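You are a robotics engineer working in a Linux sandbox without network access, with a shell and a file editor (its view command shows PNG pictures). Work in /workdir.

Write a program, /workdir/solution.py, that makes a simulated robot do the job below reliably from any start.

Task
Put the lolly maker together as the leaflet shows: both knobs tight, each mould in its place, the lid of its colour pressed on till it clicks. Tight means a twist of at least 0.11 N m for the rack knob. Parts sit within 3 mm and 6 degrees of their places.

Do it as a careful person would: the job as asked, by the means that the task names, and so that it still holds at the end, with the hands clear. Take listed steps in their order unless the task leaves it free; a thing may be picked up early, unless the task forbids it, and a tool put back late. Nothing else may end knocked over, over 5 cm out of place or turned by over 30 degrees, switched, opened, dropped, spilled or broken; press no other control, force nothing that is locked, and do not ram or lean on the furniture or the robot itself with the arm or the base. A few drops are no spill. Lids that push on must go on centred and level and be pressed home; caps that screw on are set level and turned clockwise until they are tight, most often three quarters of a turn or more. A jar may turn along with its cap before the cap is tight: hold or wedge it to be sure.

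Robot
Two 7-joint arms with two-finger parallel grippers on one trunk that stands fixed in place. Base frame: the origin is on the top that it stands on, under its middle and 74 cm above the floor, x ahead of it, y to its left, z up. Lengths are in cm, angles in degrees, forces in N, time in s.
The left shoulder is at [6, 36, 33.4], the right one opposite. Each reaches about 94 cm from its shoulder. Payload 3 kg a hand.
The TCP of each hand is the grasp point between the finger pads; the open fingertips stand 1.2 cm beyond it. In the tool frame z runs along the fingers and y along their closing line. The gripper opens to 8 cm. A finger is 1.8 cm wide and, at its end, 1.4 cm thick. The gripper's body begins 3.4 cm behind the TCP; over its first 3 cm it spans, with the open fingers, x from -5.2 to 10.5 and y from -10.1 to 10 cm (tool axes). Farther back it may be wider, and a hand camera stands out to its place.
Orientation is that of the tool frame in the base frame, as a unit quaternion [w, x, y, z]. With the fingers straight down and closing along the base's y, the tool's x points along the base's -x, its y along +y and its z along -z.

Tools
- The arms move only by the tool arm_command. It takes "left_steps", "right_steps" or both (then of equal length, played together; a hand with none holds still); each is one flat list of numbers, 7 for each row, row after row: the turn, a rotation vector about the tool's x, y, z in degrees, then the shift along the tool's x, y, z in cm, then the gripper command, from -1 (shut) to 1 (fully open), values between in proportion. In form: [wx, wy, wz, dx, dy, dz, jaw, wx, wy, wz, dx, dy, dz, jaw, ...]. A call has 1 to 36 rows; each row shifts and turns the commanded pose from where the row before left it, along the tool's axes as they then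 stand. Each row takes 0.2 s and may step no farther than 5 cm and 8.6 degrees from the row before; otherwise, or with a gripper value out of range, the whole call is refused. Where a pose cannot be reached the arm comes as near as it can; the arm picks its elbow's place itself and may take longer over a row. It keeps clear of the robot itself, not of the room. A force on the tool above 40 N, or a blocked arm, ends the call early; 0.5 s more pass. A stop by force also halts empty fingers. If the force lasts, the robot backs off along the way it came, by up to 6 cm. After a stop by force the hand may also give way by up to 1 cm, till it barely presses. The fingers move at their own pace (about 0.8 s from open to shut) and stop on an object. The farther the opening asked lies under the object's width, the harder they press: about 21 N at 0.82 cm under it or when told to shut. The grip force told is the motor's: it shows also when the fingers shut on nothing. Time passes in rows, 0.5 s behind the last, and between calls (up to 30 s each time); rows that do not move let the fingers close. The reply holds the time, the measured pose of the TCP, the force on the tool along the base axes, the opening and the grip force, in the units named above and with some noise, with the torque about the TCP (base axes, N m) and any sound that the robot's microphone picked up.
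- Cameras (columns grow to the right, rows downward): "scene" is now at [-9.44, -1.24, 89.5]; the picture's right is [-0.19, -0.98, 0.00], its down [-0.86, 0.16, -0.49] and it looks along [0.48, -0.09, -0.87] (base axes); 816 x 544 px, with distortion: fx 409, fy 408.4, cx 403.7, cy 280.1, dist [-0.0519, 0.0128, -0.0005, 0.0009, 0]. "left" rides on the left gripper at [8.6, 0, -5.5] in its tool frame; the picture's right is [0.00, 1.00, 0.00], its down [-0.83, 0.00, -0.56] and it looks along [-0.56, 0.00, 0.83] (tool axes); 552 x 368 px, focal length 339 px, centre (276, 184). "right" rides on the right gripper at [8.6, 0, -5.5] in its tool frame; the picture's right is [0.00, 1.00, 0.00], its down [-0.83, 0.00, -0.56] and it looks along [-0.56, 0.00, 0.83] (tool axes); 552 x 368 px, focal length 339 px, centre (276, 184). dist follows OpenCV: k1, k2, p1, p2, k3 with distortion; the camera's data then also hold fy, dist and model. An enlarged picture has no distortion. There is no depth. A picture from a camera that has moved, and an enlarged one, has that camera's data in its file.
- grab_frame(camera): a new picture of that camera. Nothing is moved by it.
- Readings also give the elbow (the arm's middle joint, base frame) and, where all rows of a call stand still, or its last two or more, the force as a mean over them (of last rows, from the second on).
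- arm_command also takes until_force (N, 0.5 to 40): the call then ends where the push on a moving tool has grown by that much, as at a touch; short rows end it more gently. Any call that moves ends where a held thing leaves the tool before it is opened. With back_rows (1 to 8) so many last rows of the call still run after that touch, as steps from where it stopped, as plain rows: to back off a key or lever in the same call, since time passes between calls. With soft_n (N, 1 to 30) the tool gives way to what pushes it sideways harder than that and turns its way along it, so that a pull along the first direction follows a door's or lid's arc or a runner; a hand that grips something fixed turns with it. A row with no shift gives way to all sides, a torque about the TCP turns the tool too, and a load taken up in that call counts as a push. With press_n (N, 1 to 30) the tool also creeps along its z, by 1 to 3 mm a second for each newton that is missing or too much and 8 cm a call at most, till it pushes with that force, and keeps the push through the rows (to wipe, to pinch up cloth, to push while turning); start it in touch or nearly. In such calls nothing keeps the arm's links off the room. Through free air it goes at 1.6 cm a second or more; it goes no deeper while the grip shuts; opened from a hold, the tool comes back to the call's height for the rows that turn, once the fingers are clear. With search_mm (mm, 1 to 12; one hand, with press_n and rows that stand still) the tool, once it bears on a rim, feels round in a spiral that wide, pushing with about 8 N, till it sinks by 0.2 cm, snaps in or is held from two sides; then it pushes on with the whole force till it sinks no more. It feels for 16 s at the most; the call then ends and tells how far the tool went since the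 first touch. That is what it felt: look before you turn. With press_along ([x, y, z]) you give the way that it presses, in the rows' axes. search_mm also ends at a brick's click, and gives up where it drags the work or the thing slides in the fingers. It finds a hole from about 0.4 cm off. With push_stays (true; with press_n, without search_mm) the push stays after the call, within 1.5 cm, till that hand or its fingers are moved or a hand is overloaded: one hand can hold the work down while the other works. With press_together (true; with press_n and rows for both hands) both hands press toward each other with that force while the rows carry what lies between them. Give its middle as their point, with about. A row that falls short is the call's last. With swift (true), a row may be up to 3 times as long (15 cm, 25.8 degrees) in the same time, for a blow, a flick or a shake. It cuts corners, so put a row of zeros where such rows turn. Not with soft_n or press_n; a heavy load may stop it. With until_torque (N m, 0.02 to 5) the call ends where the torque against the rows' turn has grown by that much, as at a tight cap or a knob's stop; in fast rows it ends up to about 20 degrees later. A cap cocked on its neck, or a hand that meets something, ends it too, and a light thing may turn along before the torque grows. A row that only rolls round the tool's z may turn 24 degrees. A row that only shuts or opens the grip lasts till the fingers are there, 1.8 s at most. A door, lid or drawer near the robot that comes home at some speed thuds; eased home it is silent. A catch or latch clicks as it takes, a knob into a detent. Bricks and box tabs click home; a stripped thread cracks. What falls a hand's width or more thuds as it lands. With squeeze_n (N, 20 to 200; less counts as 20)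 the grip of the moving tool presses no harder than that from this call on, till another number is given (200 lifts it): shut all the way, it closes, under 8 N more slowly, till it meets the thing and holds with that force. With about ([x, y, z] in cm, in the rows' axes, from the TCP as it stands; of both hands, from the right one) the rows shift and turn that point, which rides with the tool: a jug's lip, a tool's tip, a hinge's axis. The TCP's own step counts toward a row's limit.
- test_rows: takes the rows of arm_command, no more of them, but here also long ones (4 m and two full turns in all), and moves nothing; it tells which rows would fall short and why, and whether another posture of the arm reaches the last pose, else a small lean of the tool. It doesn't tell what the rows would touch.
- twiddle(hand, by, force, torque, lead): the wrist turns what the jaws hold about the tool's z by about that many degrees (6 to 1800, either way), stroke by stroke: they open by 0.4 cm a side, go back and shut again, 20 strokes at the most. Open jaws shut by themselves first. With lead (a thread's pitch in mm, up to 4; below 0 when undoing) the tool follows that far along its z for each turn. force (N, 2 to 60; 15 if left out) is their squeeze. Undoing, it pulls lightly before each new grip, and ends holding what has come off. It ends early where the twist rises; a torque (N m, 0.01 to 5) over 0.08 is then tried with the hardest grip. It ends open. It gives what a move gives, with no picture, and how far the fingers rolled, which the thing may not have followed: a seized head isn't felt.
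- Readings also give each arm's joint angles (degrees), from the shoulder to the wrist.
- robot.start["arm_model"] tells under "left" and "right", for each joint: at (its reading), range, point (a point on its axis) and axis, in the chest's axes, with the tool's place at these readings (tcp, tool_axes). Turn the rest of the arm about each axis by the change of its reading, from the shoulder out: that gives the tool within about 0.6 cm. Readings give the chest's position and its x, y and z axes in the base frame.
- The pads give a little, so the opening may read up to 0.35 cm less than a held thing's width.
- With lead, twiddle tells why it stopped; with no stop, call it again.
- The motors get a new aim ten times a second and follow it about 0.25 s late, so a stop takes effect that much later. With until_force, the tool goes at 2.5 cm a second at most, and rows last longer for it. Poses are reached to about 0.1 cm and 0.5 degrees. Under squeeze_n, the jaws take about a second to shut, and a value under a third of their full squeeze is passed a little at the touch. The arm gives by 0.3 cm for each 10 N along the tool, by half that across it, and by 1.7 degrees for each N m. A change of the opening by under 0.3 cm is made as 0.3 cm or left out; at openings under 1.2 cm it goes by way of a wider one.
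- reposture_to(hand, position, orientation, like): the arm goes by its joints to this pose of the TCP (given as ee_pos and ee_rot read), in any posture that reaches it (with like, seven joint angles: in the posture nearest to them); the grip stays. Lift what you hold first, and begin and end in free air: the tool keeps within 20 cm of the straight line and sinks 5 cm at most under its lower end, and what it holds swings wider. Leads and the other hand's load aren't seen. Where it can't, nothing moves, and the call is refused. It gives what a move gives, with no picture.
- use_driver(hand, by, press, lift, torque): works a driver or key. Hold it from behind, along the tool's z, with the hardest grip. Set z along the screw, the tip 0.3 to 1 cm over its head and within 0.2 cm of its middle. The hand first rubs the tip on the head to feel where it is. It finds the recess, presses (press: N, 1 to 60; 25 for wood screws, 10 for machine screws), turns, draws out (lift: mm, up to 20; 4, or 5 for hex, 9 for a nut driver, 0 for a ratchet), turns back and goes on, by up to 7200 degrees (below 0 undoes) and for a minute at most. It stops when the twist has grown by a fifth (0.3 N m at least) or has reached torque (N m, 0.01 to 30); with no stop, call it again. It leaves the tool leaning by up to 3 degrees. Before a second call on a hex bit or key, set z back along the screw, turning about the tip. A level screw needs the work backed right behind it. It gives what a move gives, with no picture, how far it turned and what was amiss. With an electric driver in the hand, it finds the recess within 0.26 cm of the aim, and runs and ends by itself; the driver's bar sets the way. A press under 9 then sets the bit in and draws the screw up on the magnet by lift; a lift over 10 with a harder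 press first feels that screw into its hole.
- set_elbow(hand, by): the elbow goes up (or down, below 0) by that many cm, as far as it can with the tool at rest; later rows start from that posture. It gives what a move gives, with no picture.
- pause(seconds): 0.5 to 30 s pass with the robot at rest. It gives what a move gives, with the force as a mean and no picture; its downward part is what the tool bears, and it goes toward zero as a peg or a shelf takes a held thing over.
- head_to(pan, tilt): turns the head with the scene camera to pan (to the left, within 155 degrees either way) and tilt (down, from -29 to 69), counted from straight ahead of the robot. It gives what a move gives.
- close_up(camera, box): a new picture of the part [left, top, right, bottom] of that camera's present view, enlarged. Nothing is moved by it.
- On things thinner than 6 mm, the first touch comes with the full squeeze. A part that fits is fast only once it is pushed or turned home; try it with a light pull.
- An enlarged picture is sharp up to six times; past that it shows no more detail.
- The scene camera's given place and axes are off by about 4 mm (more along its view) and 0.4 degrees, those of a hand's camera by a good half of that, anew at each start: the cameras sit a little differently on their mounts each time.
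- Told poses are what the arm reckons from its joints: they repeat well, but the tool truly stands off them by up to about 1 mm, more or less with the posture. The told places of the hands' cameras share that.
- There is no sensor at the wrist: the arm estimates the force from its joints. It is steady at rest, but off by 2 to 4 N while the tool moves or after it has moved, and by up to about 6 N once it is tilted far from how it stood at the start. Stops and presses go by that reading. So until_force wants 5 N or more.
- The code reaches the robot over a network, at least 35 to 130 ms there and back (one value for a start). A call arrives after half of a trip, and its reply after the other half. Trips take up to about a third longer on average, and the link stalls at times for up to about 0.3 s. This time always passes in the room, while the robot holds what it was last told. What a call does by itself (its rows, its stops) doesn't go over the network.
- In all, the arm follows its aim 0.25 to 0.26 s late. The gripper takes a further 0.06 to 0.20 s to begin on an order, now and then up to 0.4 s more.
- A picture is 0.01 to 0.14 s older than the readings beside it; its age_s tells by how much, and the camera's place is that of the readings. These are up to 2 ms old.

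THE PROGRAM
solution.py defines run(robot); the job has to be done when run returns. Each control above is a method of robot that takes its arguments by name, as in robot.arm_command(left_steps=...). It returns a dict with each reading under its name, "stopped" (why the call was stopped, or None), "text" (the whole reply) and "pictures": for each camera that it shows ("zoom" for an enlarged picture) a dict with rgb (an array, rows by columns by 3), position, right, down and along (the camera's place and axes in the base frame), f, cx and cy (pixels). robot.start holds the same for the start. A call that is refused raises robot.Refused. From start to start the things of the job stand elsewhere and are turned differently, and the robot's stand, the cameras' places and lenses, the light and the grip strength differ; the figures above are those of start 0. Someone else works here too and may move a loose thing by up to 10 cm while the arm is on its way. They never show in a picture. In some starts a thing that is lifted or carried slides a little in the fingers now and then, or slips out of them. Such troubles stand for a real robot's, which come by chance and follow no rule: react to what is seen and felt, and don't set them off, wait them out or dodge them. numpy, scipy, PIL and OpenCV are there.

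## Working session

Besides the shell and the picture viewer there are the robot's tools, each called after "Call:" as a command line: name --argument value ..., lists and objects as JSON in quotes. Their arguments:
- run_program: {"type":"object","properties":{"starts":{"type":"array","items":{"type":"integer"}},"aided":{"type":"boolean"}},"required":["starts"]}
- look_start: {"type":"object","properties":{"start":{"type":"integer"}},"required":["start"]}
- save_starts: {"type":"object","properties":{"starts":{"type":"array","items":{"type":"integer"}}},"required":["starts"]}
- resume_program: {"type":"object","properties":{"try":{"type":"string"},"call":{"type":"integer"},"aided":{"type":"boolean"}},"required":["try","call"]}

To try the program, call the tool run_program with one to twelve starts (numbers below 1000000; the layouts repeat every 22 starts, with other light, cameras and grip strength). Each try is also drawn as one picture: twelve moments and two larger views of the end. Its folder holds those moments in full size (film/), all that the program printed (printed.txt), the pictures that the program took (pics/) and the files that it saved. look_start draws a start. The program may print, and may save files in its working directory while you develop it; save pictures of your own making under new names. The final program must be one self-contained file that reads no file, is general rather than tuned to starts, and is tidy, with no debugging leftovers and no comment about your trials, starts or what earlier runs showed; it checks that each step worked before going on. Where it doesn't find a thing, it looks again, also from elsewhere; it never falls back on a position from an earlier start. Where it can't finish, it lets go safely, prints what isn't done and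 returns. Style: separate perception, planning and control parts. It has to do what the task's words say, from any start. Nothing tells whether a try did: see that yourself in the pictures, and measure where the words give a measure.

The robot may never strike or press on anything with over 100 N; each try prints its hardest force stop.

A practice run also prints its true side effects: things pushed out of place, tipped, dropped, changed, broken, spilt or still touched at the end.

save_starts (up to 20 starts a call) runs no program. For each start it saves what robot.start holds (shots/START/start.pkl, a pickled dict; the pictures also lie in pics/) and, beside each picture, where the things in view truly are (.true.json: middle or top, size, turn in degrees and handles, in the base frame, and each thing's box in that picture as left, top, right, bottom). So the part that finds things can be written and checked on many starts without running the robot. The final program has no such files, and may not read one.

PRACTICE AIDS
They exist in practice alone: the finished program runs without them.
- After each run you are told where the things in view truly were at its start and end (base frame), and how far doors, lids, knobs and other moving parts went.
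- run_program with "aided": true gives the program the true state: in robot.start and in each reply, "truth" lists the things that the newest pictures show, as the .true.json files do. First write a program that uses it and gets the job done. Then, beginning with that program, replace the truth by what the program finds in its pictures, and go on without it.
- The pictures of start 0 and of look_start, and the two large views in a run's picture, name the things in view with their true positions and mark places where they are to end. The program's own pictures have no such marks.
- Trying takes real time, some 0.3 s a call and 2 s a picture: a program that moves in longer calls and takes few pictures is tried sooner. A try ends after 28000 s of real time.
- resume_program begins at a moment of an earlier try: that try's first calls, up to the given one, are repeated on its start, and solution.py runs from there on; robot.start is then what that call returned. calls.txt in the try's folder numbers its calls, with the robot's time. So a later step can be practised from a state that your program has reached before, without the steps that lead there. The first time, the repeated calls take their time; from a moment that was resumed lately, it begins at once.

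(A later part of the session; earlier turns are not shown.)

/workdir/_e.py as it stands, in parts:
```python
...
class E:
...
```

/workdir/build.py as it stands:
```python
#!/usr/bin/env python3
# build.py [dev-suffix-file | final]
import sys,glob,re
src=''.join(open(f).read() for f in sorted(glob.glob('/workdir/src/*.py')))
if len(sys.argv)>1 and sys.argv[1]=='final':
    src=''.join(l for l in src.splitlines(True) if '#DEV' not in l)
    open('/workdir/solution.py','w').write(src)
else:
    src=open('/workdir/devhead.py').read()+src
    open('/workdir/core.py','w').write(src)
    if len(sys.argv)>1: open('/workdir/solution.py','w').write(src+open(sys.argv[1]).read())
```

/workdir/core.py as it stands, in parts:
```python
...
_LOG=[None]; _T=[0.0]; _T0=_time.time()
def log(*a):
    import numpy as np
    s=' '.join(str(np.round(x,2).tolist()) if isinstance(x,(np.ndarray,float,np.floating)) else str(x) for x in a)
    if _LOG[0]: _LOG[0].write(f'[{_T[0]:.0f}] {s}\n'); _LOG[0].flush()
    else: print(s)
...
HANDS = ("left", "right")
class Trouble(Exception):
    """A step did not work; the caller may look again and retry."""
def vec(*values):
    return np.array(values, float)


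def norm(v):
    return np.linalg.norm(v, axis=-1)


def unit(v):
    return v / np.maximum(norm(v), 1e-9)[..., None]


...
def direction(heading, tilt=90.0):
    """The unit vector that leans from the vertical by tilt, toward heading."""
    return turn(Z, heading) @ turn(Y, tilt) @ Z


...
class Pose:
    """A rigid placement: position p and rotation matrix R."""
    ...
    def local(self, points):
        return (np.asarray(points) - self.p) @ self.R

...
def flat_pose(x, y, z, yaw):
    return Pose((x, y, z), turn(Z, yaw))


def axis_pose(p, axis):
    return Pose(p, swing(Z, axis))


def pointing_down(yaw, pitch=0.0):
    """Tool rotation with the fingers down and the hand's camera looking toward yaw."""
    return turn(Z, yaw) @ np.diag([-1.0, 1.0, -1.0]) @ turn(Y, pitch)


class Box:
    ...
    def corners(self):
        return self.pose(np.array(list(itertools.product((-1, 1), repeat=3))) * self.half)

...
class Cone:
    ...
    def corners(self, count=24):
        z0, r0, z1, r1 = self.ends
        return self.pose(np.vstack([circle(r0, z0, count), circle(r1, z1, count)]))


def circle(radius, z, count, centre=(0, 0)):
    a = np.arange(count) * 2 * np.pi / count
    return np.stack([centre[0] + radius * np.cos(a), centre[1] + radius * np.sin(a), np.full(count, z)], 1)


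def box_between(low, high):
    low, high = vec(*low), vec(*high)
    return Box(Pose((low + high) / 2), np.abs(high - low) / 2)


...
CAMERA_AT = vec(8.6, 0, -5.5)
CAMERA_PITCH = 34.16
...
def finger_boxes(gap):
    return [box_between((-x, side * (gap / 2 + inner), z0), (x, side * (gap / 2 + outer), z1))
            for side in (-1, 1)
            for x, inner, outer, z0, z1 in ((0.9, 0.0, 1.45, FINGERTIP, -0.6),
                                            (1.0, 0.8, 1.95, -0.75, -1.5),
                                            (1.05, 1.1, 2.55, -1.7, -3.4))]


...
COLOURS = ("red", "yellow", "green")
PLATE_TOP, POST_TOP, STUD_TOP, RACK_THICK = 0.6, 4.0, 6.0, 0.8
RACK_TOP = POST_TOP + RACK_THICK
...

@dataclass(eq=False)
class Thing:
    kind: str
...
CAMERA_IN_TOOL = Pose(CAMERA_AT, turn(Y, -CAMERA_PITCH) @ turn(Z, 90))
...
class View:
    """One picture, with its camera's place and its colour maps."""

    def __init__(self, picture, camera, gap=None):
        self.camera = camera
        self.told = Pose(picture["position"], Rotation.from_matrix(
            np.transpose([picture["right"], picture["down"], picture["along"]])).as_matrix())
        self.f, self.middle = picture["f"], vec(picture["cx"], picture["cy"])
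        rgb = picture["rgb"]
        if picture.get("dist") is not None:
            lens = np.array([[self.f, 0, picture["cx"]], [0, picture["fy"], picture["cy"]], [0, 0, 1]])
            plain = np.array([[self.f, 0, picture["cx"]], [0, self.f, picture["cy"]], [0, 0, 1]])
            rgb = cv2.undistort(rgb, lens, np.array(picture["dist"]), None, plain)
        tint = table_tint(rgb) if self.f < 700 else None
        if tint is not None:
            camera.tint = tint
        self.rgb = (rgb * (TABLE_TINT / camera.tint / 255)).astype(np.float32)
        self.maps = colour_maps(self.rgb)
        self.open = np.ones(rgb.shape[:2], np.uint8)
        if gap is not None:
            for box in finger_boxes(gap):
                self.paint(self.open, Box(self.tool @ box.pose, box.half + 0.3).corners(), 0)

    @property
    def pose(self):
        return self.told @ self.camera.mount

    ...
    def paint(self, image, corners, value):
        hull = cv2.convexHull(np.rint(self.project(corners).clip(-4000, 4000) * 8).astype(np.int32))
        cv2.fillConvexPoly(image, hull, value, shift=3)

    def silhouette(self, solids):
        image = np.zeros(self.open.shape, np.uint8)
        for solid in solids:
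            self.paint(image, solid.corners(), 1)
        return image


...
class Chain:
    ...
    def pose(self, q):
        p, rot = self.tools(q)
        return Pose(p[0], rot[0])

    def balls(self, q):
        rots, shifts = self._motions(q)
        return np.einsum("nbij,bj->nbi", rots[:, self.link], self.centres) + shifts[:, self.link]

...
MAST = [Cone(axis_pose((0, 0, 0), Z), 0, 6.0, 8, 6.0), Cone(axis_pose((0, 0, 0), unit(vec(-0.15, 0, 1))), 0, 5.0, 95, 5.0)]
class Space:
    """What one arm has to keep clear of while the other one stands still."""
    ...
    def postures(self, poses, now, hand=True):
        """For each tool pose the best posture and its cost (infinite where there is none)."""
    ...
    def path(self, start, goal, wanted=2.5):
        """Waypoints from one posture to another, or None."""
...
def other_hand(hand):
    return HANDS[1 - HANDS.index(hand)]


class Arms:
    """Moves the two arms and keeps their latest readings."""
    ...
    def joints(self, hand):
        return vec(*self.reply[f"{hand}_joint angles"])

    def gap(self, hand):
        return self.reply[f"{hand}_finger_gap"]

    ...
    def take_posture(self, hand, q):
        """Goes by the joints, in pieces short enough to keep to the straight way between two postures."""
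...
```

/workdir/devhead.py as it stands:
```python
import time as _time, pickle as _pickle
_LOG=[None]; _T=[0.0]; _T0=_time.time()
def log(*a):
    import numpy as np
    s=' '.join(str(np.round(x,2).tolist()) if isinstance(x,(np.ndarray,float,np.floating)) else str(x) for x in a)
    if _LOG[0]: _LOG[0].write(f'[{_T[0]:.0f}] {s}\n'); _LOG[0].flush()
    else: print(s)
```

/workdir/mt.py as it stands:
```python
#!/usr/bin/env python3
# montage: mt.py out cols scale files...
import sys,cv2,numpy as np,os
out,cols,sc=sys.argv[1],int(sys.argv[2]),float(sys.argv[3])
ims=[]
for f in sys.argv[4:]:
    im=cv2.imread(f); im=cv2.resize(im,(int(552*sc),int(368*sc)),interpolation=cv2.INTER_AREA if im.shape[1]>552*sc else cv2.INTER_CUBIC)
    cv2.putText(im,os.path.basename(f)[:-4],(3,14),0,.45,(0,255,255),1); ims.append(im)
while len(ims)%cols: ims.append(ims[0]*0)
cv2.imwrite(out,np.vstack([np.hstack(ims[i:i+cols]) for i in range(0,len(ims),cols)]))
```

Call:
resume_program --try "017_start0" --call 150 --aided true

```text
start 0: the program ran to its end; ended at 622 s after 62 calls; force stops 0; side effects: none; picture: runs/018_start0/film.png
truly, at the start (base frame, cm): lolly stand middle [46.5, 0.4, 3.0], turned 40.0 degrees; mould rack middle [22.3, -17.3, 2.2], turned 45.0 degrees; red lolly mould middle [28.1, -24.9, 4.1], turned 45.0 degrees; yellow lolly mould middle [47.3, -14.2, 3.3], turned 116.0 degrees; green lolly mould middle [31.0, -35.1, 4.1], turned 155.0 degrees; green lolly mould middle [18.2, -7.6, 3.3], turned -63.0 degrees; red lolly mould middle [29.1, -42.7, 1.5], turned 43.0 degrees; yellow lolly mould middle [55.4, -11.6, 3.3], turned 75.0 degrees; rack knob middle [78.0, 12.1, 1.6], turned 1.0 degrees; rack knob middle [80.3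, 17.8, 1.6], turned 35.0 degrees; red lolly lid middle [70.6, 22.3, 5.5], turned 47.0 degrees; yellow lolly lid middle [71.3, 1.1, 2.3], turned 147.0 degrees; green lolly lid middle [70.2, 32.9, 5.5], turned 47.0 degrees; green lolly lid middle [77.0, 33.0, 3.1], turned -106.0 degrees; red lolly lid middle [65.1, 27.3, 5.5], turned 47.0 degrees; yellow lolly lid middle [75.7, 27.8, 5.5], turned 47.0 degrees
truly, at the end (base frame, cm): lolly stand middle [46.4, 0.1, 3.0], turned 39.0 degrees; mould rack middle [46.5, 0.1, 4.4], turned 39.0 degrees; red lolly mould middle [28.1, -24.9, 4.1], turned 45.0 degrees; yellow lolly mould middle [47.3, -14.2, 3.3], turned 116.0 degrees; green lolly mould middle [31.0, -35.1, 4.1], turned 155.0 degrees; green lolly mould middle [18.2, -7.6, 3.3], turned -63.0 degrees; red lolly mould middle [29.1, -42.7, 1.5], turned 43.0 degrees; yellow lolly mould middle [44.6, 2.3, 4.1], turned 49.0 degrees; rack knob middle [55.1, -4.8, 0.8], turned -63.0 degrees; rack knob middle [54.8, 6.9, 5.5], turned 8.0 degrees; red lolly lid middle [70.6, 22.3, 5.5], turned 47.0 degrees; green lolly lid middle [77.0, 33.0, 3.1], turned -106.0 degrees; yellow lolly lid middle [44.6, 2.3, 6.7], turned -5.0 degrees; lolly maker leaflet middle [24.4, 24.3, 13.3], turned 54.0 degrees; mould board middle [26.9, -21.9, 0.9], turned 45.0 degrees; lid board middle [70.6, 22.3, 2.8], turned 47.0 degrees
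```

```bash
cd /workdir; r=$(ls -d runs/*|tail -1); sed "s/{'stopped in.*//; s/'left_mean force[^}]*\]//" $r/log.txt | grep -v 'arm_command   {}' | cut -c1-200; ./mt.py v/a.png 3 .7 $r/{m_held,mover,mafter,l_b,l_held,lover,ltouch,lp28,lafter}.png
```

```text
[566] rack [46.34, 0.08, 3.99] yaw 39.13 tilt 0.0 sup 0.61 seen 1.0
[570] m [55.17, -11.61, 0.11] yaw 0.17 tilt 0.38 sup 0.99 seen 0.92
[573] down [55.16, -11.63, 6.12] gap 5.48 grip 0.0 F [-0.8, -0.4, -0.3] T [0.08, 0.05, 0.18]
[574] shut [55.27, -11.57, 6.1] gap 3.32 grip 21.3 F [0.2, -0.4, -0.4] T [-0.03, 0.09, 0.18]
[576] lifted [55.06, -11.62, 16.13] gap 3.32 grip 20.7 F [-1.6, -0.9, -1.0] T [0.14, -0.06, 0.02]
[576] held [55.06, -11.74, 10.06] yaw 0.56 tilt 1.81 sup 1.0 seen 0.45
[576] hold2 [0.03, 0.02, 0.04] [-1.09, -0.74, 0.2]
[576] real 16.51
[587]     arm_command STOP stopped in row 6 (left hand): the force on the tool changed by as much as was asked; the commanded pose now lies on the row's line, as far along as the tool got 
[587] mould in [44.5, 2.32, 6.87] gap 3.32 grip 20.8 F [-0.4, -0.2, 1.0] T [0.0, -0.01, 0.11]
[587]    truth yellow lolly mould [47.3, -14.2, 3.3] 116.0 0
[587]    truth yellow lolly mould [44.6, 2.3, 4.1] 49.0 0
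[590]    truth yellow lolly mould [47.3, -14.2, 3.3] 116.0 0
[590]    truth yellow lolly mould [44.6, 2.3, 4.1] 49.0 0
[590]    truth lolly stand [46.4, 0.1, 3.0] 39.0 0
[590] real 33.3
[596] l [75.57, 27.63, 6.03] yaw 47.02 tilt 0.36 sup 0.92 seen 0.96
[599] down [75.55, 27.63, 8.21] gap 3.52 grip 0.1 F [-0.1, 0.1, -0.7] T [-0.09, 0.07, 0.18]
[600] shut [75.55, 27.63, 8.21] gap 1.44 grip 21.0 F [-0.1, 0.0, -0.7] T [-0.12, 0.06, 0.19]
[602] lifted [75.59, 27.61, 18.21] gap 1.44 grip 20.4 F [-0.9, 0.2, -0.9] T [-0.02, -0.1, 0.15]
[602] held [75.72, 27.4, 15.88] yaw 46.91 tilt 0.58 sup 0.99 seen 0.42
[602] hold2 [0.01, -0.18, -0.04] [0.01, 0.16, -0.07]
[602]    truth yellow lolly lid [71.3, 1.1, 2.3] 147.0 115
[602]    truth yellow lolly lid [75.7, 27.7, 15.5] 47.0 0
[613]     arm_command STOP stopped in row 6 (left hand): the force on the tool changed by as much as was asked; the commanded pose now lies on the row's line, as far along as the tool got {'heard': 's
[613] lid touch [44.62, 2.32, 9.49] gap 1.48 grip 20.4 F [-1.0, -1.5, -0.7] T [0.11, 0.09, 0.21]
[613]    truth yellow lolly lid [44.7, 2.3, 6.8] -5.0 0
[615] pressed 10 [44.62, 2.26, 9.42] gap 1.48 grip 21.1 F [-2.2, 0.9, 9.3] T [0.12, 0.11, 0.17]
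[615]    truth yellow lolly lid [44.7, 2.3, 6.7] -5.0 0
[617] pressed 20 [44.64, 2.18, 9.4] gap 1.48 grip 20.4 F [-4.1, 1.7, 18.5] T [0.16, 0.17, 0.19]
[617]    truth yellow lolly lid [44.7, 2.2, 6.7] -5.0 1
[619] pressed 28 [44.62, 2.14, 9.0] gap 1.48 grip 21.4 F [-5.5, 3.0, 27.4] T [0.12, 0.32, 0.16]
[619]    truth yellow lolly lid [44.7, 2.2, 6.7] -5.0 0
[622]    truth yellow lolly lid [44.6, 2.3, 6.7] -5.0 0
[622]    truth lolly stand [46.4, 0.1, 3.0] 39.0 0
[622] real 72.64
```

```bash
cd /workdir; r=runs/018_start0; grep -n 'heard\|sound' $r/log.txt | sed "s/.*{'heard/{'heard/" | cut -c1-160; ls $r/film; grep twiddle $r/calls.txt | cut -c1-60; grep twiddle runs/017_start0/calls.txt | cut -c1-60; ./mt.py v/a.png 3 .7 $r/{rack,m_held,mover,l_b,l_held,lover,ltouch,lp28,lafter}.png
```

```text
{'heard': 'snap', 'stopped in row 6 (left hand)': "the force on the tool changed by as much as was asked; the commanded pose now lies on the row's line, as far 
00_57s.png
01_68s.png
02_80s.png
03_92s.png
04_103s.png
05_115s.png
06_177s.png
07_277s.png
08_369s.png
09_486s.png
10_580s.png
11_622s.png
117 177.3 s twiddle
119 226.9 s twiddle
121 277.4 s twiddle
123 289.1 s twiddle
138 369.4 s twiddle
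140 431.9 s twiddle
142 486.5 s twiddle
144 551.0 s twiddle
117 177.8 s twiddle
119 227.4 s twiddle
121 276.9 s twiddle
123 288.7 s twiddle
138 352.7 s twiddle
140 402.9 s twiddle
142 453.0 s twiddle
144 469.1 s twiddle
```

View /workdir/v/a.png

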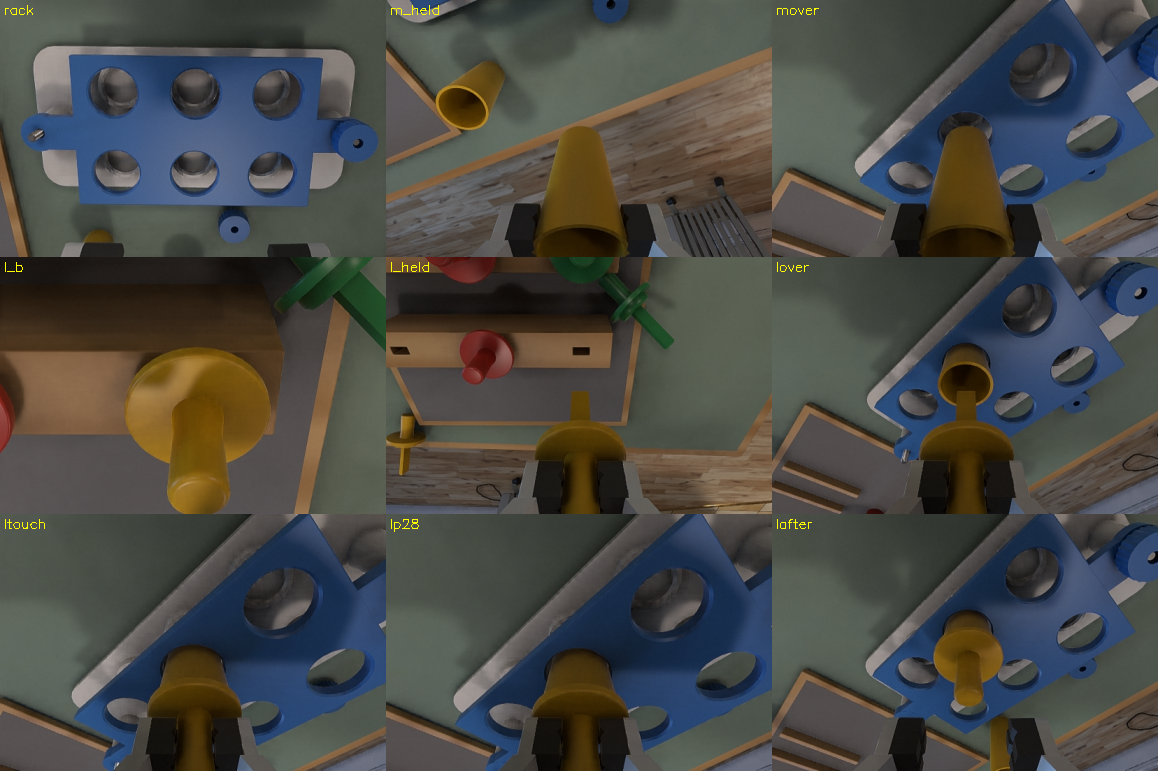

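View /workdir/runs/018_start0/film.png

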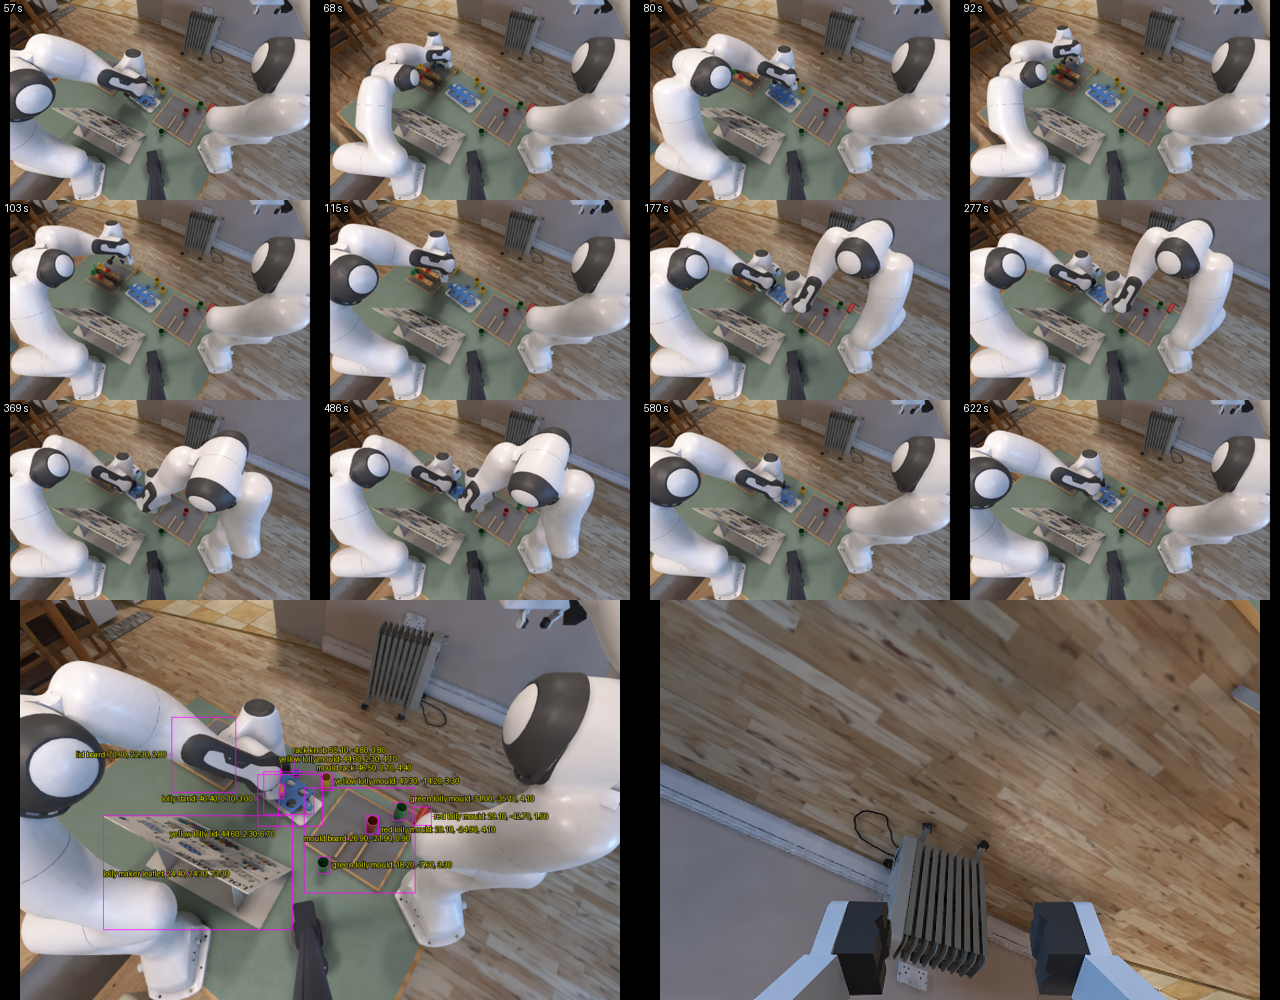

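```bash
cd /workdir && python3 - <<'EOF'
import cv2,numpy as np,glob
fs=sorted(glob.glob('runs/018_start0/film/*.png'))[2:8]
ims=[]
for f in fs:
    im=cv2.imread(f); s=im.shape[1]/816
    c=im[int(190*s):int(320*s),int(290*s):int(440*s)]
    ims.append(cv2.resize(c,(375,325),interpolation=cv2.INTER_CUBIC))
cv2.imwrite('v/a.png',np.vstack([np.hstack(ims[:3]),np.hstack(ims[3:])]))
EOF
sed -n '60,80p' runs/018_start0/calls.txt | cut -c1-90 | tr '\n' ';'; echo; sed -n '60,80p' runs/017_start0/calls.txt | cut -c1-90| tr '\n' ';'
```

```text
60 63.0 s close_up;61 63.8 s arm_command;62 65.4 s arm_command;63 66.3 s arm_command;64 67.3 s arm_command;65 68.3 s arm_command;66 69.2 s arm_command;67 70.6 s arm_command;68 72.4 s arm_command;69 72.4 s grab_frame;70 74.2 s reposture_to;71 75.5 s reposture_to;72 76.8 s arm_command;73 77.8 s arm_command;74 78.8 s arm_command;75 79.7 s arm_command;76 80.7 s arm_command;77 82.8 s arm_command;78 82.9 s grab_frame;79 84.1 s arm_command;80 85.3 s arm_command;
60 63.0 s close_up;61 63.8 s arm_command;62 65.4 s arm_command;63 66.3 s arm_command;64 67.3 s arm_command;65 68.3 s arm_command;66 69.2 s arm_command;67 70.6 s arm_command;68 72.4 s arm_command;69 72.4 s grab_frame;70 74.2 s reposture_to;71 75.8 s reposture_to;72 77.2 s arm_command;73 78.2 s arm_command;74 79.1 s arm_command;75 80.1 s arm_command;76 81.0 s arm_command;77 82.9 s arm_command;78 83.0 s grab_frame;79 84.0 s arm_command;80 85.1 s arm_command;
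```

View /workdir/v/a.png

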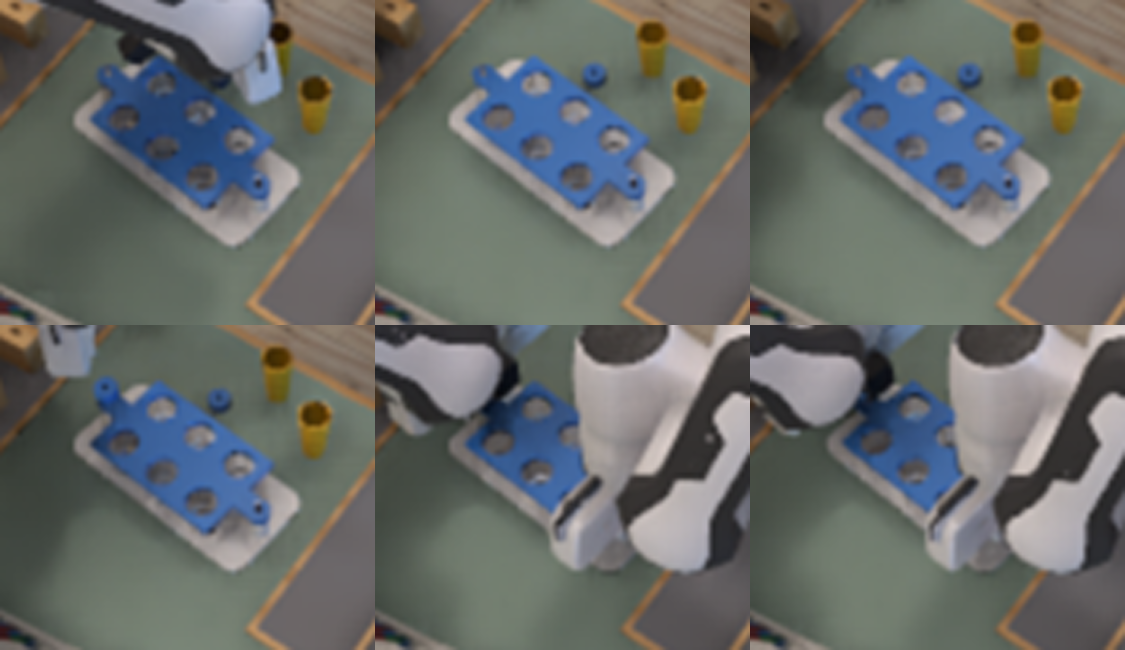

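```bash
cd /workdir
python3 - <<'EOF'
import re
s=open('/workdir/src/05_things.py').read()
s=s.replace("PLATE_TOP, POST_TOP, STUD_TOP, RACK_THICK = 0.6,","PLATE_TOP, POST_TOP, STUD_TOP, RACK_THICK = 0.8,")
open('/workdir/src/05_things.py','w').write(s)

s=open('/workdir/src/10_views.py').read()
s=s.replace("def __init__(self, picture, camera, gap=None):","def __init__(self, picture, camera):")
s=s.replace("""        if gap is not None:
            for box in finger_boxes(gap):
                self.paint(self.open, Box(self.tool @ box.pose, box.half + 0.3).corners(), 0)
""","")
s=s.replace("""    def silhouette(self, solids):""","""    def mask_robot(self, gap, centres, radii):
        \"\"\"Leaves out the camera's own fingers, if it has any, and the balls that cover the arms.\"\"\"
        for box in finger_boxes(gap) if gap is not None else ():
            self.paint(self.open, Box(self.tool @ box.pose, box.half + 0.25).corners(), 0)
        for centre, radius in zip(centres, radii):
            sight = centre - self.pose.p
            if sight @ self.pose.axis > 1.5 * radius:
                self.paint(self.open, axis_pose(centre, sight)(circle(radius, 0, 12)), 0)

    def on_level(self, uv, z):
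        \"\"\"Where the rays through these pixels reach the height z.\"\"\"
        rays = np.column_stack([(uv + 0.5 - self.middle) / self.f, np.ones(len(uv))]) @ self.pose.R.T
        return self.pose.p + rays * (z - self.pose.p[2]) / np.minimum(rays[:, 2:], -0.05)

    def silhouette(self, solids):""")
open('/workdir/src/10_views.py','w').write(s)
EOF
cat > src/12_search.py <<'EOF'


# ======================================================================
# Perception: finding the things
# ======================================================================

PART_COLOURS = (*COLOURS, "blue")


class Table:
    """The table's outline, from the green that the scene camera sees."""

    def __init__(self, view):
        green = cv2.morphologyEx((view.maps["table"] > 0.6) * view.open, cv2.MORPH_OPEN, np.ones((5, 5), np.uint8))
        _, labels, stats, _ = cv2.connectedComponentsWithStats(green)
        areas = stats[:, cv2.CC_STAT_AREA] * (np.arange(len(stats)) > 0)
        rows, columns = np.nonzero(areas[labels] > 0.1 * areas.max())
        if not len(rows):
            raise Trouble("the table does not show")
        points = view.on_level(np.column_stack([columns, rows]), 0)[:, :2]
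        self.corners = cv2.convexHull(points.astype(np.float32))[:, 0].astype(float)
        edges = np.roll(self.corners, -1, 0) - self.corners
        self.normals = unit(np.stack([edges[:, 1], -edges[:, 0]], 1))

    def room(self, points):
        """How far inside the outline each point lies."""
        return ((self.corners * self.normals).sum(1) - np.asarray(points)[..., :2] @ self.normals.T).min(-1)

    def grid(self, spacing, margin):
        ticks = [np.arange(low, high, spacing) for low, high in zip(self.corners.min(0), self.corners.max(0))]
        points = np.stack(np.meshgrid(*ticks, [0.0]), -1).reshape(-1, 3)
        return points[self.room(points) > margin]


def coloured_places(view, table):
    """The places on the table where the view shows a part's colour."""
    coloured = (sum(view.maps[colour] for colour in PART_COLOURS) > 0.6) * view.open
    rows, columns = np.nonzero(cv2.erode(coloured, np.ones((3, 3), np.uint8)))
    points = view.on_level(np.column_stack([columns, rows]), 3.0)
    points = np.unique(np.rint(points[table.room(points) > -1] / 3), axis=0) * 3
    return points * (1, 1, 0)


def spots_covering(points, radius):
    """A few spots such that every point is within the radius of one."""
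    spots = []
    while len(points):
        near = norm(points[:, None] - points) < radius
        best = near[near.sum(1).argmax()]
        spots.append(points[best].mean(0))
        points = points[~best]
    return spots
EOF
cat > src/35_eyes.py <<'EOF'


class Eyes:
    """Takes the pictures."""

    def __init__(self, arms):
        self.arms = arms
        self.cameras = {name: Camera(name, 0.6 if name == "scene" else 0.25) for name in ("scene", *HANDS)}

    def look(self, name, at=None, width=None):
        """A view from a camera; with at and width, enlarged to show that many cm round that point."""
        robot = self.arms.robot
        if at is None:
            picture = robot.grab_frame(camera=name)["pictures"][name]
        else:
            picture = robot.close_up(camera=name, box=self._box(name, at, width))["pictures"]["zoom"]
        view = View(picture, self.cameras[name])
        mask = (self.arms.gap(name) if name in HANDS else None, *self._robot_balls(name))
        view.mask_robot(*mask)
        _keep(view, picture, name, mask)  #DEV
        return view

    def _box(self, name, at, width):
        lens = self.arms.robot.start["pictures"][name]
        eye = self.arms.pose(name) @ CAMERA_IN_TOOL if name in HANDS else told_pose(lens)
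        size, point = vec(*lens["rgb"].shape[1::-1]), eye.local(at)
        scale = lens["f"] / max(point[2], 1.0)
        half = size / 2 * np.clip(scale * width / size[0], 1 / 6, 1)
        middle = np.clip(vec(lens["cx"], lens["cy"]) + scale * point[:2], half, size - half)
        return [*map(float, middle - half), *map(float, middle + half)]

    def _robot_balls(self, name):
        centres, radii = [mast.pose((0, 0, z)) for mast in MAST[1:] for z in range(0, 80, 4)], [4.5] * 20
        for hand, chain in self.arms.chains.items():
            shown = chain.link < (4 if hand == name else 8)
            centres += list(chain.balls(self.arms.joints(hand))[0, shown])
            radii += list(chain.radii[shown])
        return centres, radii
EOF
python3 - <<'EOF'
s=open('/workdir/src/10_views.py').read()
s=s.replace("""        self.camera = camera
        self.told = Pose(picture["position"], Rotation.from_matrix(
            np.transpose([picture["right"], picture["down"], picture["along"]])).as_matrix())
""","""        self.camera, self.told = camera, told_pose(picture)
""")
s=s.replace("""@dataclass
class Camera:""","""def told_pose(picture):
    axes = np.transpose([picture["right"], picture["down"], picture["along"]])
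    return Pose(picture["position"], Rotation.from_matrix(axes).as_matrix())


@dataclass
class Camera:""")
open('/workdir/src/10_views.py','w').write(s)
s=open('/workdir/devhead.py').read()
s+='''_N=[0]; _TAG=['']; _TRUTH=[None]
def _keep(view,picture,name,mask):
    import os,cv2
    os.makedirs('k',exist_ok=True); view.n=_N[0]; _N[0]+=1
    p={k:v for k,v in picture.items() if k!='rgb'}
    p.update(cam=name,mask=mask,tag=_TAG[0],t=_T[0],mount=(view.camera.mount.p,view.camera.mount.R),tint=view.camera.tint,png=cv2.imencode('.png',picture['rgb'])[1])
    _pickle.dump(p,open(f'k/{view.n:03d}.pkl','wb'))
'''
open('/workdir/devhead.py','w').write(s)
EOF
cat > d3.py <<'EOF'
def viewing(target, heading, elevation, distance):
    rot = pointing_down(heading, elevation - 90 + CAMERA_PITCH)
    return Pose(target - direction(heading, 90 + elevation) * distance - rot @ CAMERA_AT, rot)
def run(robot):
    _LOG[0]=open('log.txt','w'); log('begin',_time.time())
    A=Arms(robot); E=Eyes(A); T=robot.start['truth']; _pickle.dump(T,open('truth.pkl','wb'))
    solids=[box_between((-60,-100,0),(130,100,27))]
    PARK=vec(-30,-15,0,105,0,88,-20)
    def space(h): return Space(A.chains[h],solids,A.chains[other_hand(h)],PARK)
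    def goq(h,q):
        p=Space(A.chains[h],solids,A.chains[other_hand(h)],A.joints(other_hand(h))).path(A.joints(h),q)
        if p is None: log('no path'); return False
        for w in p: A.take_posture(h,w)
        return True
    def best(h,poses,extra=0):
        q,c=space(h).postures(poses,A.joints(h)); c=c+extra; k=c.argmin(); return c[k],q[k]
    def goto(h,poses,extra=0):
        c,q=best(h,poses,extra); return np.isfinite(c) and goq(h,q)
    goq('left',PARK); goq('right',PARK)
    _TAG[0]='wide'; v=E.look('scene'); table=Table(v); pl=coloured_places(v,table); spots=spots_covering(pl,15)
    log('spots',np.array(spots)[:,:2])
    _TAG[0]='survey'; E.look('scene',(pl.min(0)+pl.max(0))/2,norm(np.ptp(pl,axis=0)))
    ps=[(hd,el) for hd in range(0,360,45) for el in (88,76,64)]; ex=np.array([(88-el)*.05 for hd,el in ps])
    P=lambda s:[viewing(s,hd,el,44/np.sin(np.radians(el))) for hd,el in ps]
    who=[min(HANDS,key=lambda h:best(h,P(s),ex)[0]) for s in spots]; log(who)
    for h in HANDS:
        for s,w in zip(spots,who):
            if w==h and goto(h,P(s),ex): E.look(h)
        goq(h,PARK)
    solids[:]=[Box(flat_pose(26,23,13,50),(24,10,14)),box_between((-10,-60,0),(110,70,9.6))]
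    S=vec(*T[0]['centre'])*(1,1,0); syaw=T[0]['yaw']
    for h in ('right','left'):
        if h=='right':
            _TAG[0]='leaflet'; goto(h,[viewing(vec(28,20,10),135,50,45)]); E.look(h)
        _TAG[0]='cal'
        for hd,el,d,side in ((0,55.84,28,9),(0,55.84,28,-9),(90,80,30,0),(180,55.84,38,0),(270,60,27,0)):
            if goto(h,[viewing(S+side*direction(syaw+135),syaw+45+hd,el,d+x) for x in (0,4,8)],np.arange(3)): E.look(h,S,36)
        for i,t in enumerate(T):
            C=vec(*t['centre']); _TAG[0]=f'look{i}'
            if (t['tilt'] or i in (1,3)) and (h=='right')==('mould' in t['name']):
                for hs in ((45,90,135),(225,270,315)):
                    ps=[(hd,el) for hd in hs for el in (70,55)]
                    if goto(h,[viewing(C,hd,el,27) for hd,el in ps],np.array([(70-el)*.05 for hd,el in ps])): E.look(h,C,36 if i==1 else 26)
        goq(h,PARK)
    log('end',_time.time(),'real',_time.time()-_T0)
EOF
./build.py d3.py && python3 -c "
import core"
```

```text
(no output)
```

Call:
run_program --starts '[22,25,26,30,35,36]' --aided true

```text
start 22: the program crashed; ended at 92 s after 64 calls; force stops 0; side effects: none; picture: runs/019_start22/film.png
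truly, at the start (base frame, cm): lolly stand middle [46.5, 0.3, 3.0], turned 40.0 degrees; mould rack middle [22.3, -17.3, 2.2], turned 45.0 degrees; red lolly mould middle [28.1, -24.9, 4.1], turned 45.0 degrees; yellow lolly mould middle [47.3, -14.2, 3.3], turned 116.0 degrees; green lolly mould middle [31.0, -35.1, 4.1], turned 155.0 degrees; green lolly mould middle [18.2, -7.6, 3.3], turned -63.0 degrees; red lolly mould middle [29.1, -42.7, 1.5], turned 43.0 degrees; yellow lolly mould middle [55.4, -11.6, 3.3], turned 75.0 degrees; rack knob middle [78.0, 12.1, 1.6], turned 1.0 degrees; rack knob middle [80.3, 17.7, 1.6], turned 35.0 degrees; red lolly lid middle [70.6, 22.2, 5.5], turned 47.0 degrees; yellow lolly lid middle [71.3, 1.1, 2.3], turned 147.0 degrees; green lolly lid middle [70.2, 32.8, 5.5], turned 47.0 degrees; green lolly lid middle [77.0, 33.0, 3.1], turned -106.0 degrees; red lolly lid middle [65.1, 27.3, 5.5], turned 47.0 degrees; yellow lolly lid middle [75.7, 27.7, 5.5], turned 47.0 degrees
truly, at the end (base frame, cm): lolly stand middle [46.5, 0.3, 3.0], turned 40.0 degrees; mould rack middle [22.3, -17.3, 2.2], turned 45.0 degrees; red lolly mould middle [28.1, -24.9, 4.1], turned 45.0 degrees; yellow lolly mould middle [47.3, -14.2, 3.3], turned 116.0 degrees; green lolly mould middle [31.0, -35.1, 4.1], turned 155.0 degrees; green lolly mould middle [18.2, -7.6, 3.3], turned -63.0 degrees; red lolly mould middle [29.1, -42.7, 1.5], turned 43.0 degrees; yellow lolly mould middle [55.4, -11.6, 3.3], turned 75.0 degrees; rack knob middle [78.0, 12.1, 1.6], turned 1.0 degrees; rack knob middle [80.3, 17.7, 1.6], turned 35.0 degrees; red lolly lid middle [70.6, 22.2, 5.5], turned 47.0 degrees; yellow lolly lid middle [71.3, 1.1, 2.3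], turned 147.0 degrees; green lolly lid middle [70.2, 32.8, 5.5], turned 47.0 degrees; green lolly lid middle [77.0, 33.0, 3.1], turned -106.0 degrees; red lolly lid middle [65.1, 27.3, 5.5], turned 47.0 degrees; yellow lolly lid middle [75.7, 27.7, 5.5], turned 47.0 degrees
Traceback (most recent call last):
  File "solution.py", line 999, in run
    if goto(h,[viewing(C,hd,el,27) for hd,el in ps],np.array([(70-el)*.05 for hd,el in ps])): E.look(h,C,36 if i==1 else 26)
       ~~~~^^^^^^^^^^^^^^^^^^^^^^^^^^^^^^^^^^^^^^^^^^^^^^^^^^^^^^^^^^^^^^^^^^^^^^^^^^^^^^^^^
  File "solution.py", line 974, in goto
    c,q=best(h,poses,extra); return np.isfinite(c) and goq(h,q)
                                                       ~~~^^^^^
  File "solution.py", line 969, in goq
    for w in p: A.take_posture(h,w)
                ~~~~~~~~~~~~~~^^^^^
  File "solution.py", line 913, in take_posture
    stopped = self.call("reposture_to", hand=hand, position=pose.p.tolist(), orientation=[w, x, y, z],
  File "solution.py", line 861, in call
    raise Trouble(f"{name} was refused: {refusal}") from None
<run_path>.Trouble: reposture_to was refused: it found no way there; nothing moved

start 25: the program ran to its end; ended at 171 s after 111 calls; force stops 0; side effects: none; picture: runs/019_start25/film.png
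truly, at the start (base frame, cm): lolly stand middle [45.2, 4.8, 3.0], turned 57.0 degrees; mould rack middle [21.1, -19.1, 2.2], turned 44.0 degrees; red lolly mould middle [26.8, -26.7, 4.1], turned 44.0 degrees; yellow lolly mould middle [60.6, 2.4, 3.3], turned 13.0 degrees; green lolly mould middle [10.7, -14.1, 3.3], turned 139.0 degrees; green lolly mould middle [22.0, -4.5, 3.3], turned -125.0 degrees; red lolly mould middle [22.3, -36.5, 4.1], turned -171.0 degrees; yellow lolly mould middle [50.6, -15.3, 3.3], turned -46.0 degrees; rack knob middle [87.0, 24.4, 1.6], turned 104.0 degrees; rack knob middle [72.6, 6.0, 1.6], turned -116.0 degrees; red lolly lid middle [71.6, 16.5, 3.1], turned -130.0 degrees; yellow lolly lid middle [66.4, 12.0, 3.1], turned -42.0 degrees; green lolly lid middle [71.8, 32.4, 5.5], turned 42.0 degrees; green lolly lid middle [62.9, 39.2, 2.3], turned 92.0 degrees; red lolly lid middle [66.2, 27.3, 5.5], turned 42.0 degrees; yellow lolly lid middle [81.2, 24.0, 3.1], turned -46.0 degrees
truly, at the end (base frame, cm): lolly stand middle [45.2, 4.8, 3.0], turned 57.0 degrees; mould rack middle [21.1, -19.1, 2.2], turned 44.0 degrees; red lolly mould middle [26.8, -26.7, 4.1], turned 44.0 degrees; yellow lolly mould middle [60.6, 2.4, 3.3], turned 13.0 degrees; green lolly mould middle [10.7, -14.1, 3.3], turned 139.0 degrees; green lolly mould middle [22.0, -4.5, 3.3], turned -125.0 degrees; red lolly mould middle [22.3, -36.5, 4.1], turned -171.0 degrees; yellow lolly mould middle [50.6, -15.3, 3.3], turned -46.0 degrees; rack knob middle [87.0, 24.4, 1.6], turned 104.0 degrees; rack knob middle [72.6, 6.0, 1.6], turned -116.0 degrees; red lolly lid middle [71.6, 16.5, 3.1], turned -130.0 degrees; yellow lolly lid middle [66.4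, 12.0, 3.1], turned -42.0 degrees; green lolly lid middle [71.8, 32.4, 5.5], turned 42.0 degrees; green lolly lid middle [62.9, 39.2, 2.3], turned 92.0 degrees; red lolly lid middle [66.2, 27.3, 5.5], turned 42.0 degrees; yellow lolly lid middle [81.2, 24.0, 3.1], turned -46.0 degrees

start 26: the program ran to its end; ended at 159 s after 110 calls; force stops 0; side effects: none; picture: runs/019_start26/film.png
truly, at the start (base frame, cm): lolly stand middle [42.9, 5.9, 3.0], turned 36.0 degrees; mould rack middle [22.5, -16.4, 2.2], turned 44.0 degrees; red lolly mould middle [28.3, -24.0, 4.1], turned 44.0 degrees; yellow lolly mould middle [56.7, 0.2, 3.3], turned -33.0 degrees; green lolly mould middle [19.3, -42.2, 1.5], turned 78.0 degrees; green lolly mould middle [35.5, -26.1, 4.1], turned 44.0 degrees; red lolly mould middle [54.6, -17.1, 3.3], turned 46.0 degrees; yellow lolly mould middle [40.4, -20.3, 4.1], turned -9.0 degrees; rack knob middle [76.8, 8.6, 1.2], turned 148.0 degrees; rack knob middle [86.4, 32.6, 0.8], turned -24.0 degrees; red lolly lid middle [71.2, 14.7, 3.1], turned -152.0 degrees; yellow lolly lid middle [80.7, 23.8, 3.0], turned 146.0 degrees; green lolly lid middle [71.4, 33.2, 5.5], turned 45.0 degrees; green lolly lid middle [70.0, 42.4, 2.3], turned -36.0 degrees; red lolly lid middle [66.1, 27.9, 5.5], turned 45.0 degrees; yellow lolly lid middle [76.7, 27.9, 5.5], turned 45.0 degrees
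truly, at the end (base frame, cm): lolly stand middle [42.9, 5.9, 3.0], turned 36.0 degrees; mould rack middle [22.5, -16.4, 2.2], turned 44.0 degrees; red lolly mould middle [28.3, -24.0, 4.1], turned 44.0 degrees; yellow lolly mould middle [56.7, 0.2, 3.3], turned -33.0 degrees; green lolly mould middle [35.5, -26.1, 4.1], turned 44.0 degrees; red lolly mould middle [54.6, -17.1, 3.3], turned 46.0 degrees; yellow lolly mould middle [40.4, -20.3, 4.1], turned -9.0 degrees; rack knob middle [76.8, 8.6, 1.2], turned 148.0 degrees; rack knob middle [86.4, 32.6, 0.8], turned -24.0 degrees; red lolly lid middle [71.2, 14.7, 3.1], turned -152.0 degrees; yellow lolly lid middle [80.7, 23.8, 3.0], turned 146.0 degrees; green lolly lid middle [71.4, 33.2, 5.5], turned 45.0 degrees; green lolly lid middle [70.0, 42.4, 2.3], turned -36.0 degrees; red lolly lid middle [66.1, 27.9, 5.5], turned 45.0 degrees; yellow lolly lid middle [76.7, 27.9, 5.5], turned 45.0 degrees

start 30: the program ran to its end; ended at 125 s after 88 calls; force stops 0; side effects: none; picture: runs/019_start30/film.png
truly, at the start (base frame, cm): lolly stand middle [42.7, 6.2, 3.0], turned 66.0 degrees; mould rack middle [20.1, -13.2, 2.2], turned 46.0 degrees; red lolly mould middle [28.9, -17.8, 4.1], turned -167.0 degrees; yellow lolly mould middle [38.4, -17.2, 4.1], turned 46.0 degrees; green lolly mould middle [41.1, -28.7, 3.3], turned -157.0 degrees; green lolly mould middle [52.0, -10.5, 3.3], turned -155.0 degrees; red lolly mould middle [25.8, -30.3, 4.1], turned 168.0 degrees; yellow lolly mould middle [46.7, -21.8, 3.3], turned 173.0 degrees; rack knob middle [86.8, 21.2, 1.6], turned 87.0 degrees; rack knob middle [80.2, 13.2, 1.6], turned 16.0 degrees; red lolly lid middle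 [71.4, 22.6, 5.5], turned 45.0 degrees; yellow lolly lid middle [61.5, -8.0, 2.3], turned 107.0 degrees; green lolly lid middle [71.4, 33.2, 5.5], turned 45.0 degrees; green lolly lid middle [62.2, 12.5, 3.1], turned -91.0 degrees; red lolly lid middle [66.1, 27.9, 5.5], turned 45.0 degrees; yellow lolly lid middle [76.7, 27.9, 5.5], turned 45.0 degrees
truly, at the end (base frame, cm): lolly stand middle [42.7, 6.2, 3.0], turned 66.0 degrees; mould rack middle [20.1, -13.2, 2.2], turned 46.0 degrees; red lolly mould middle [28.9, -17.8, 4.1], turned -167.0 degrees; yellow lolly mould middle [38.4, -17.2, 4.1], turned 46.0 degrees; green lolly mould middle [41.1, -28.7, 3.3], turned -157.0 degrees; green lolly mould middle [52.0, -10.5, 3.3], turned -155.0 degrees; red lolly mould middle [25.8, -30.3, 4.1], turned 168.0 degrees; yellow lolly mould middle [46.7, -21.8, 3.3], turned 173.0 degrees; rack knob middle [86.8, 21.2, 1.6], turned 87.0 degrees; rack knob middle [80.2, 13.2, 1.6], turned 16.0 degrees; red lolly lid middle [71.4, 22.6, 5.5], turned 45.0 degrees; yellow lolly lid middle [61.5, -8.0, 2.3], turned 107.0 degrees; green lolly lid middle [71.4, 33.2, 5.5], turned 45.0 degrees; green lolly lid middle [62.2, 12.5, 3.1], turned -91.0 degrees; red lolly lid middle [66.1, 27.9, 5.5], turned 45.0 degrees; yellow lolly lid middle [76.7, 27.9, 5.5], turned 45.0 degrees

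start 35: the program ran to its end; ended at 145 s after 100 calls; force stops 0; side effects: none; picture: runs/019_start35/film.png
truly, at the start (base frame, cm): lolly stand middle [48.8, 1.4, 3.0], turned 59.0 degrees; mould rack middle [21.4, -15.6, 2.2], turned 48.0 degrees; red lolly mould middle [26.9, -25.3, 4.1], turned 44.0 degrees; yellow lolly mould middle [40.6, -15.6, 4.1], turned -130.0 degrees; green lolly mould middle [52.7, -16.8, 3.3], turned -69.0 degrees; green lolly mould middle [44.7, -24.1, 1.5], turned 63.0 degrees; red lolly mould middle [37.1, -35.3, 3.3], turned 121.0 degrees; yellow lolly mould middle [32.5, -17.4, 4.1], turned 48.0 degrees; rack knob middle [76.5, 36.7, 1.6], turned -95.0 degrees; rack knob middle [64.8, -5.5, 0.8], turned 22.0 degrees; red lolly lid middle [74.7, 18.8, 2.5], turned 39.0 degrees; yellow lolly lid middle [80.0, 18.4, 3.1], turned 158.0 degrees; green lolly lid middle [72.7, 29.8, 3.1], turned -147.0 degrees; green lolly lid middle [63.4, 15.3, 5.4], turned 160.0 degrees; red lolly lid middle [66.1, 28.9, 5.5], turned 41.0 degrees; yellow lolly lid middle [78.1, 26.4, 5.5], turned 78.0 degrees
truly, at the end (base frame, cm): lolly stand middle [48.8, 1.4, 3.0], turned 59.0 degrees; mould rack middle [21.4, -15.6, 2.2], turned 48.0 degrees; red lolly mould middle [26.9, -25.3, 4.1], turned 44.0 degrees; yellow lolly mould middle [40.6, -15.6, 4.1], turned -130.0 degrees; green lolly mould middle [52.7, -16.8, 3.3], turned -69.0 degrees; green lolly mould middle [44.7, -24.1, 1.5], turned 63.0 degrees; red lolly mould middle [37.1, -35.3, 3.3], turned 121.0 degrees; yellow lolly mould middle [32.5, -17.4, 4.1], turned 48.0 degrees; rack knob middle [76.5, 36.7, 1.6], turned -95.0 degrees; rack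 knob middle [64.8, -5.5, 0.8], turned 22.0 degrees; red lolly lid middle [74.7, 18.8, 2.5], turned 39.0 degrees; yellow lolly lid middle [80.0, 18.4, 3.1], turned 158.0 degrees; green lolly lid middle [72.7, 29.8, 3.1], turned -147.0 degrees; green lolly lid middle [63.4, 15.3, 5.4], turned 160.0 degrees; red lolly lid middle [66.1, 28.9, 5.5], turned 41.0 degrees; yellow lolly lid middle [78.1, 26.4, 5.5], turned 78.0 degrees

start 36: the program ran to its end; ended at 171 s after 118 calls; force stops 0; side effects: none; picture: runs/019_start36/film.png
truly, at the start (base frame, cm): lolly stand middle [46.5, 5.8, 3.0], turned 33.0 degrees; mould rack middle [22.4, -15.5, 2.2], turned 45.0 degrees; red lolly mould middle [26.6, -28.2, 4.1], turned -48.0 degrees; yellow lolly mould middle [49.7, -10.4, 3.3], turned -156.0 degrees; green lolly mould middle [19.5, -38.8, 1.5], turned 133.0 degrees; green lolly mould middle [42.0, -29.8, 1.5], turned 41.0 degrees; red lolly mould middle [38.6, -32.7, 1.5], turned 71.0 degrees; yellow lolly mould middle [41.7, -17.4, 4.1], turned -104.0 degrees; rack knob middle [66.0, 12.7, 1.6], turned 77.0 degrees; rack knob middle [80.6, 24.2, 1.6], turned 85.0 degrees; red lolly lid middle [74.0, 21.9, 5.4], turned 52.0 degrees; yellow lolly lid middle [78.9, 41.3, 1.8], turned -14.0 degrees; green lolly lid middle [71.4, 33.2, 5.5], turned 45.0 degrees; green lolly lid middle [63.2, 50.0, 2.3], turned 38.0 degrees; red lolly lid middle [66.1, 27.9, 5.5], turned 45.0 degrees; yellow lolly lid middle [76.7, 27.9, 5.5], turned 45.0 degrees
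truly, at the end (base frame, cm): lolly stand middle [46.5, 5.8, 3.0], turned 33.0 degrees; mould rack middle [22.4, -15.5, 2.2], turned 45.0 degrees; red lolly mould middle [26.6, -28.2, 4.1], turned -48.0 degrees; yellow lolly mould middle [49.7, -10.4, 3.3], turned -156.0 degrees; green lolly mould middle [19.5, -38.8, 1.5], turned 133.0 degrees; green lolly mould middle [42.0, -29.8, 1.5], turned 41.0 degrees; red lolly mould middle [38.6, -32.7, 1.5], turned 71.0 degrees; yellow lolly mould middle [41.7, -17.4, 4.1], turned -104.0 degrees; rack knob middle [66.0, 12.7, 1.6], turned 77.0 degrees; rack knob middle [80.6, 24.2, 1.6], turned 85.0 degrees; red lolly lid middle [74.0, 21.9, 5.4], turned 52.0 degrees; yellow lolly lid middle [78.9, 41.3, 1.8], turned -14.0 degrees; green lolly lid middle [71.4, 33.2, 5.5], turned 45.0 degrees; green lolly lid middle [63.2, 50.0, 2.3], turned 38.0 degrees; red lolly lid middle [66.1, 27.9, 5.5], turned 45.0 degrees; yellow lolly lid middle [76.7, 27.9, 5.5], turned 45.0 degrees
```

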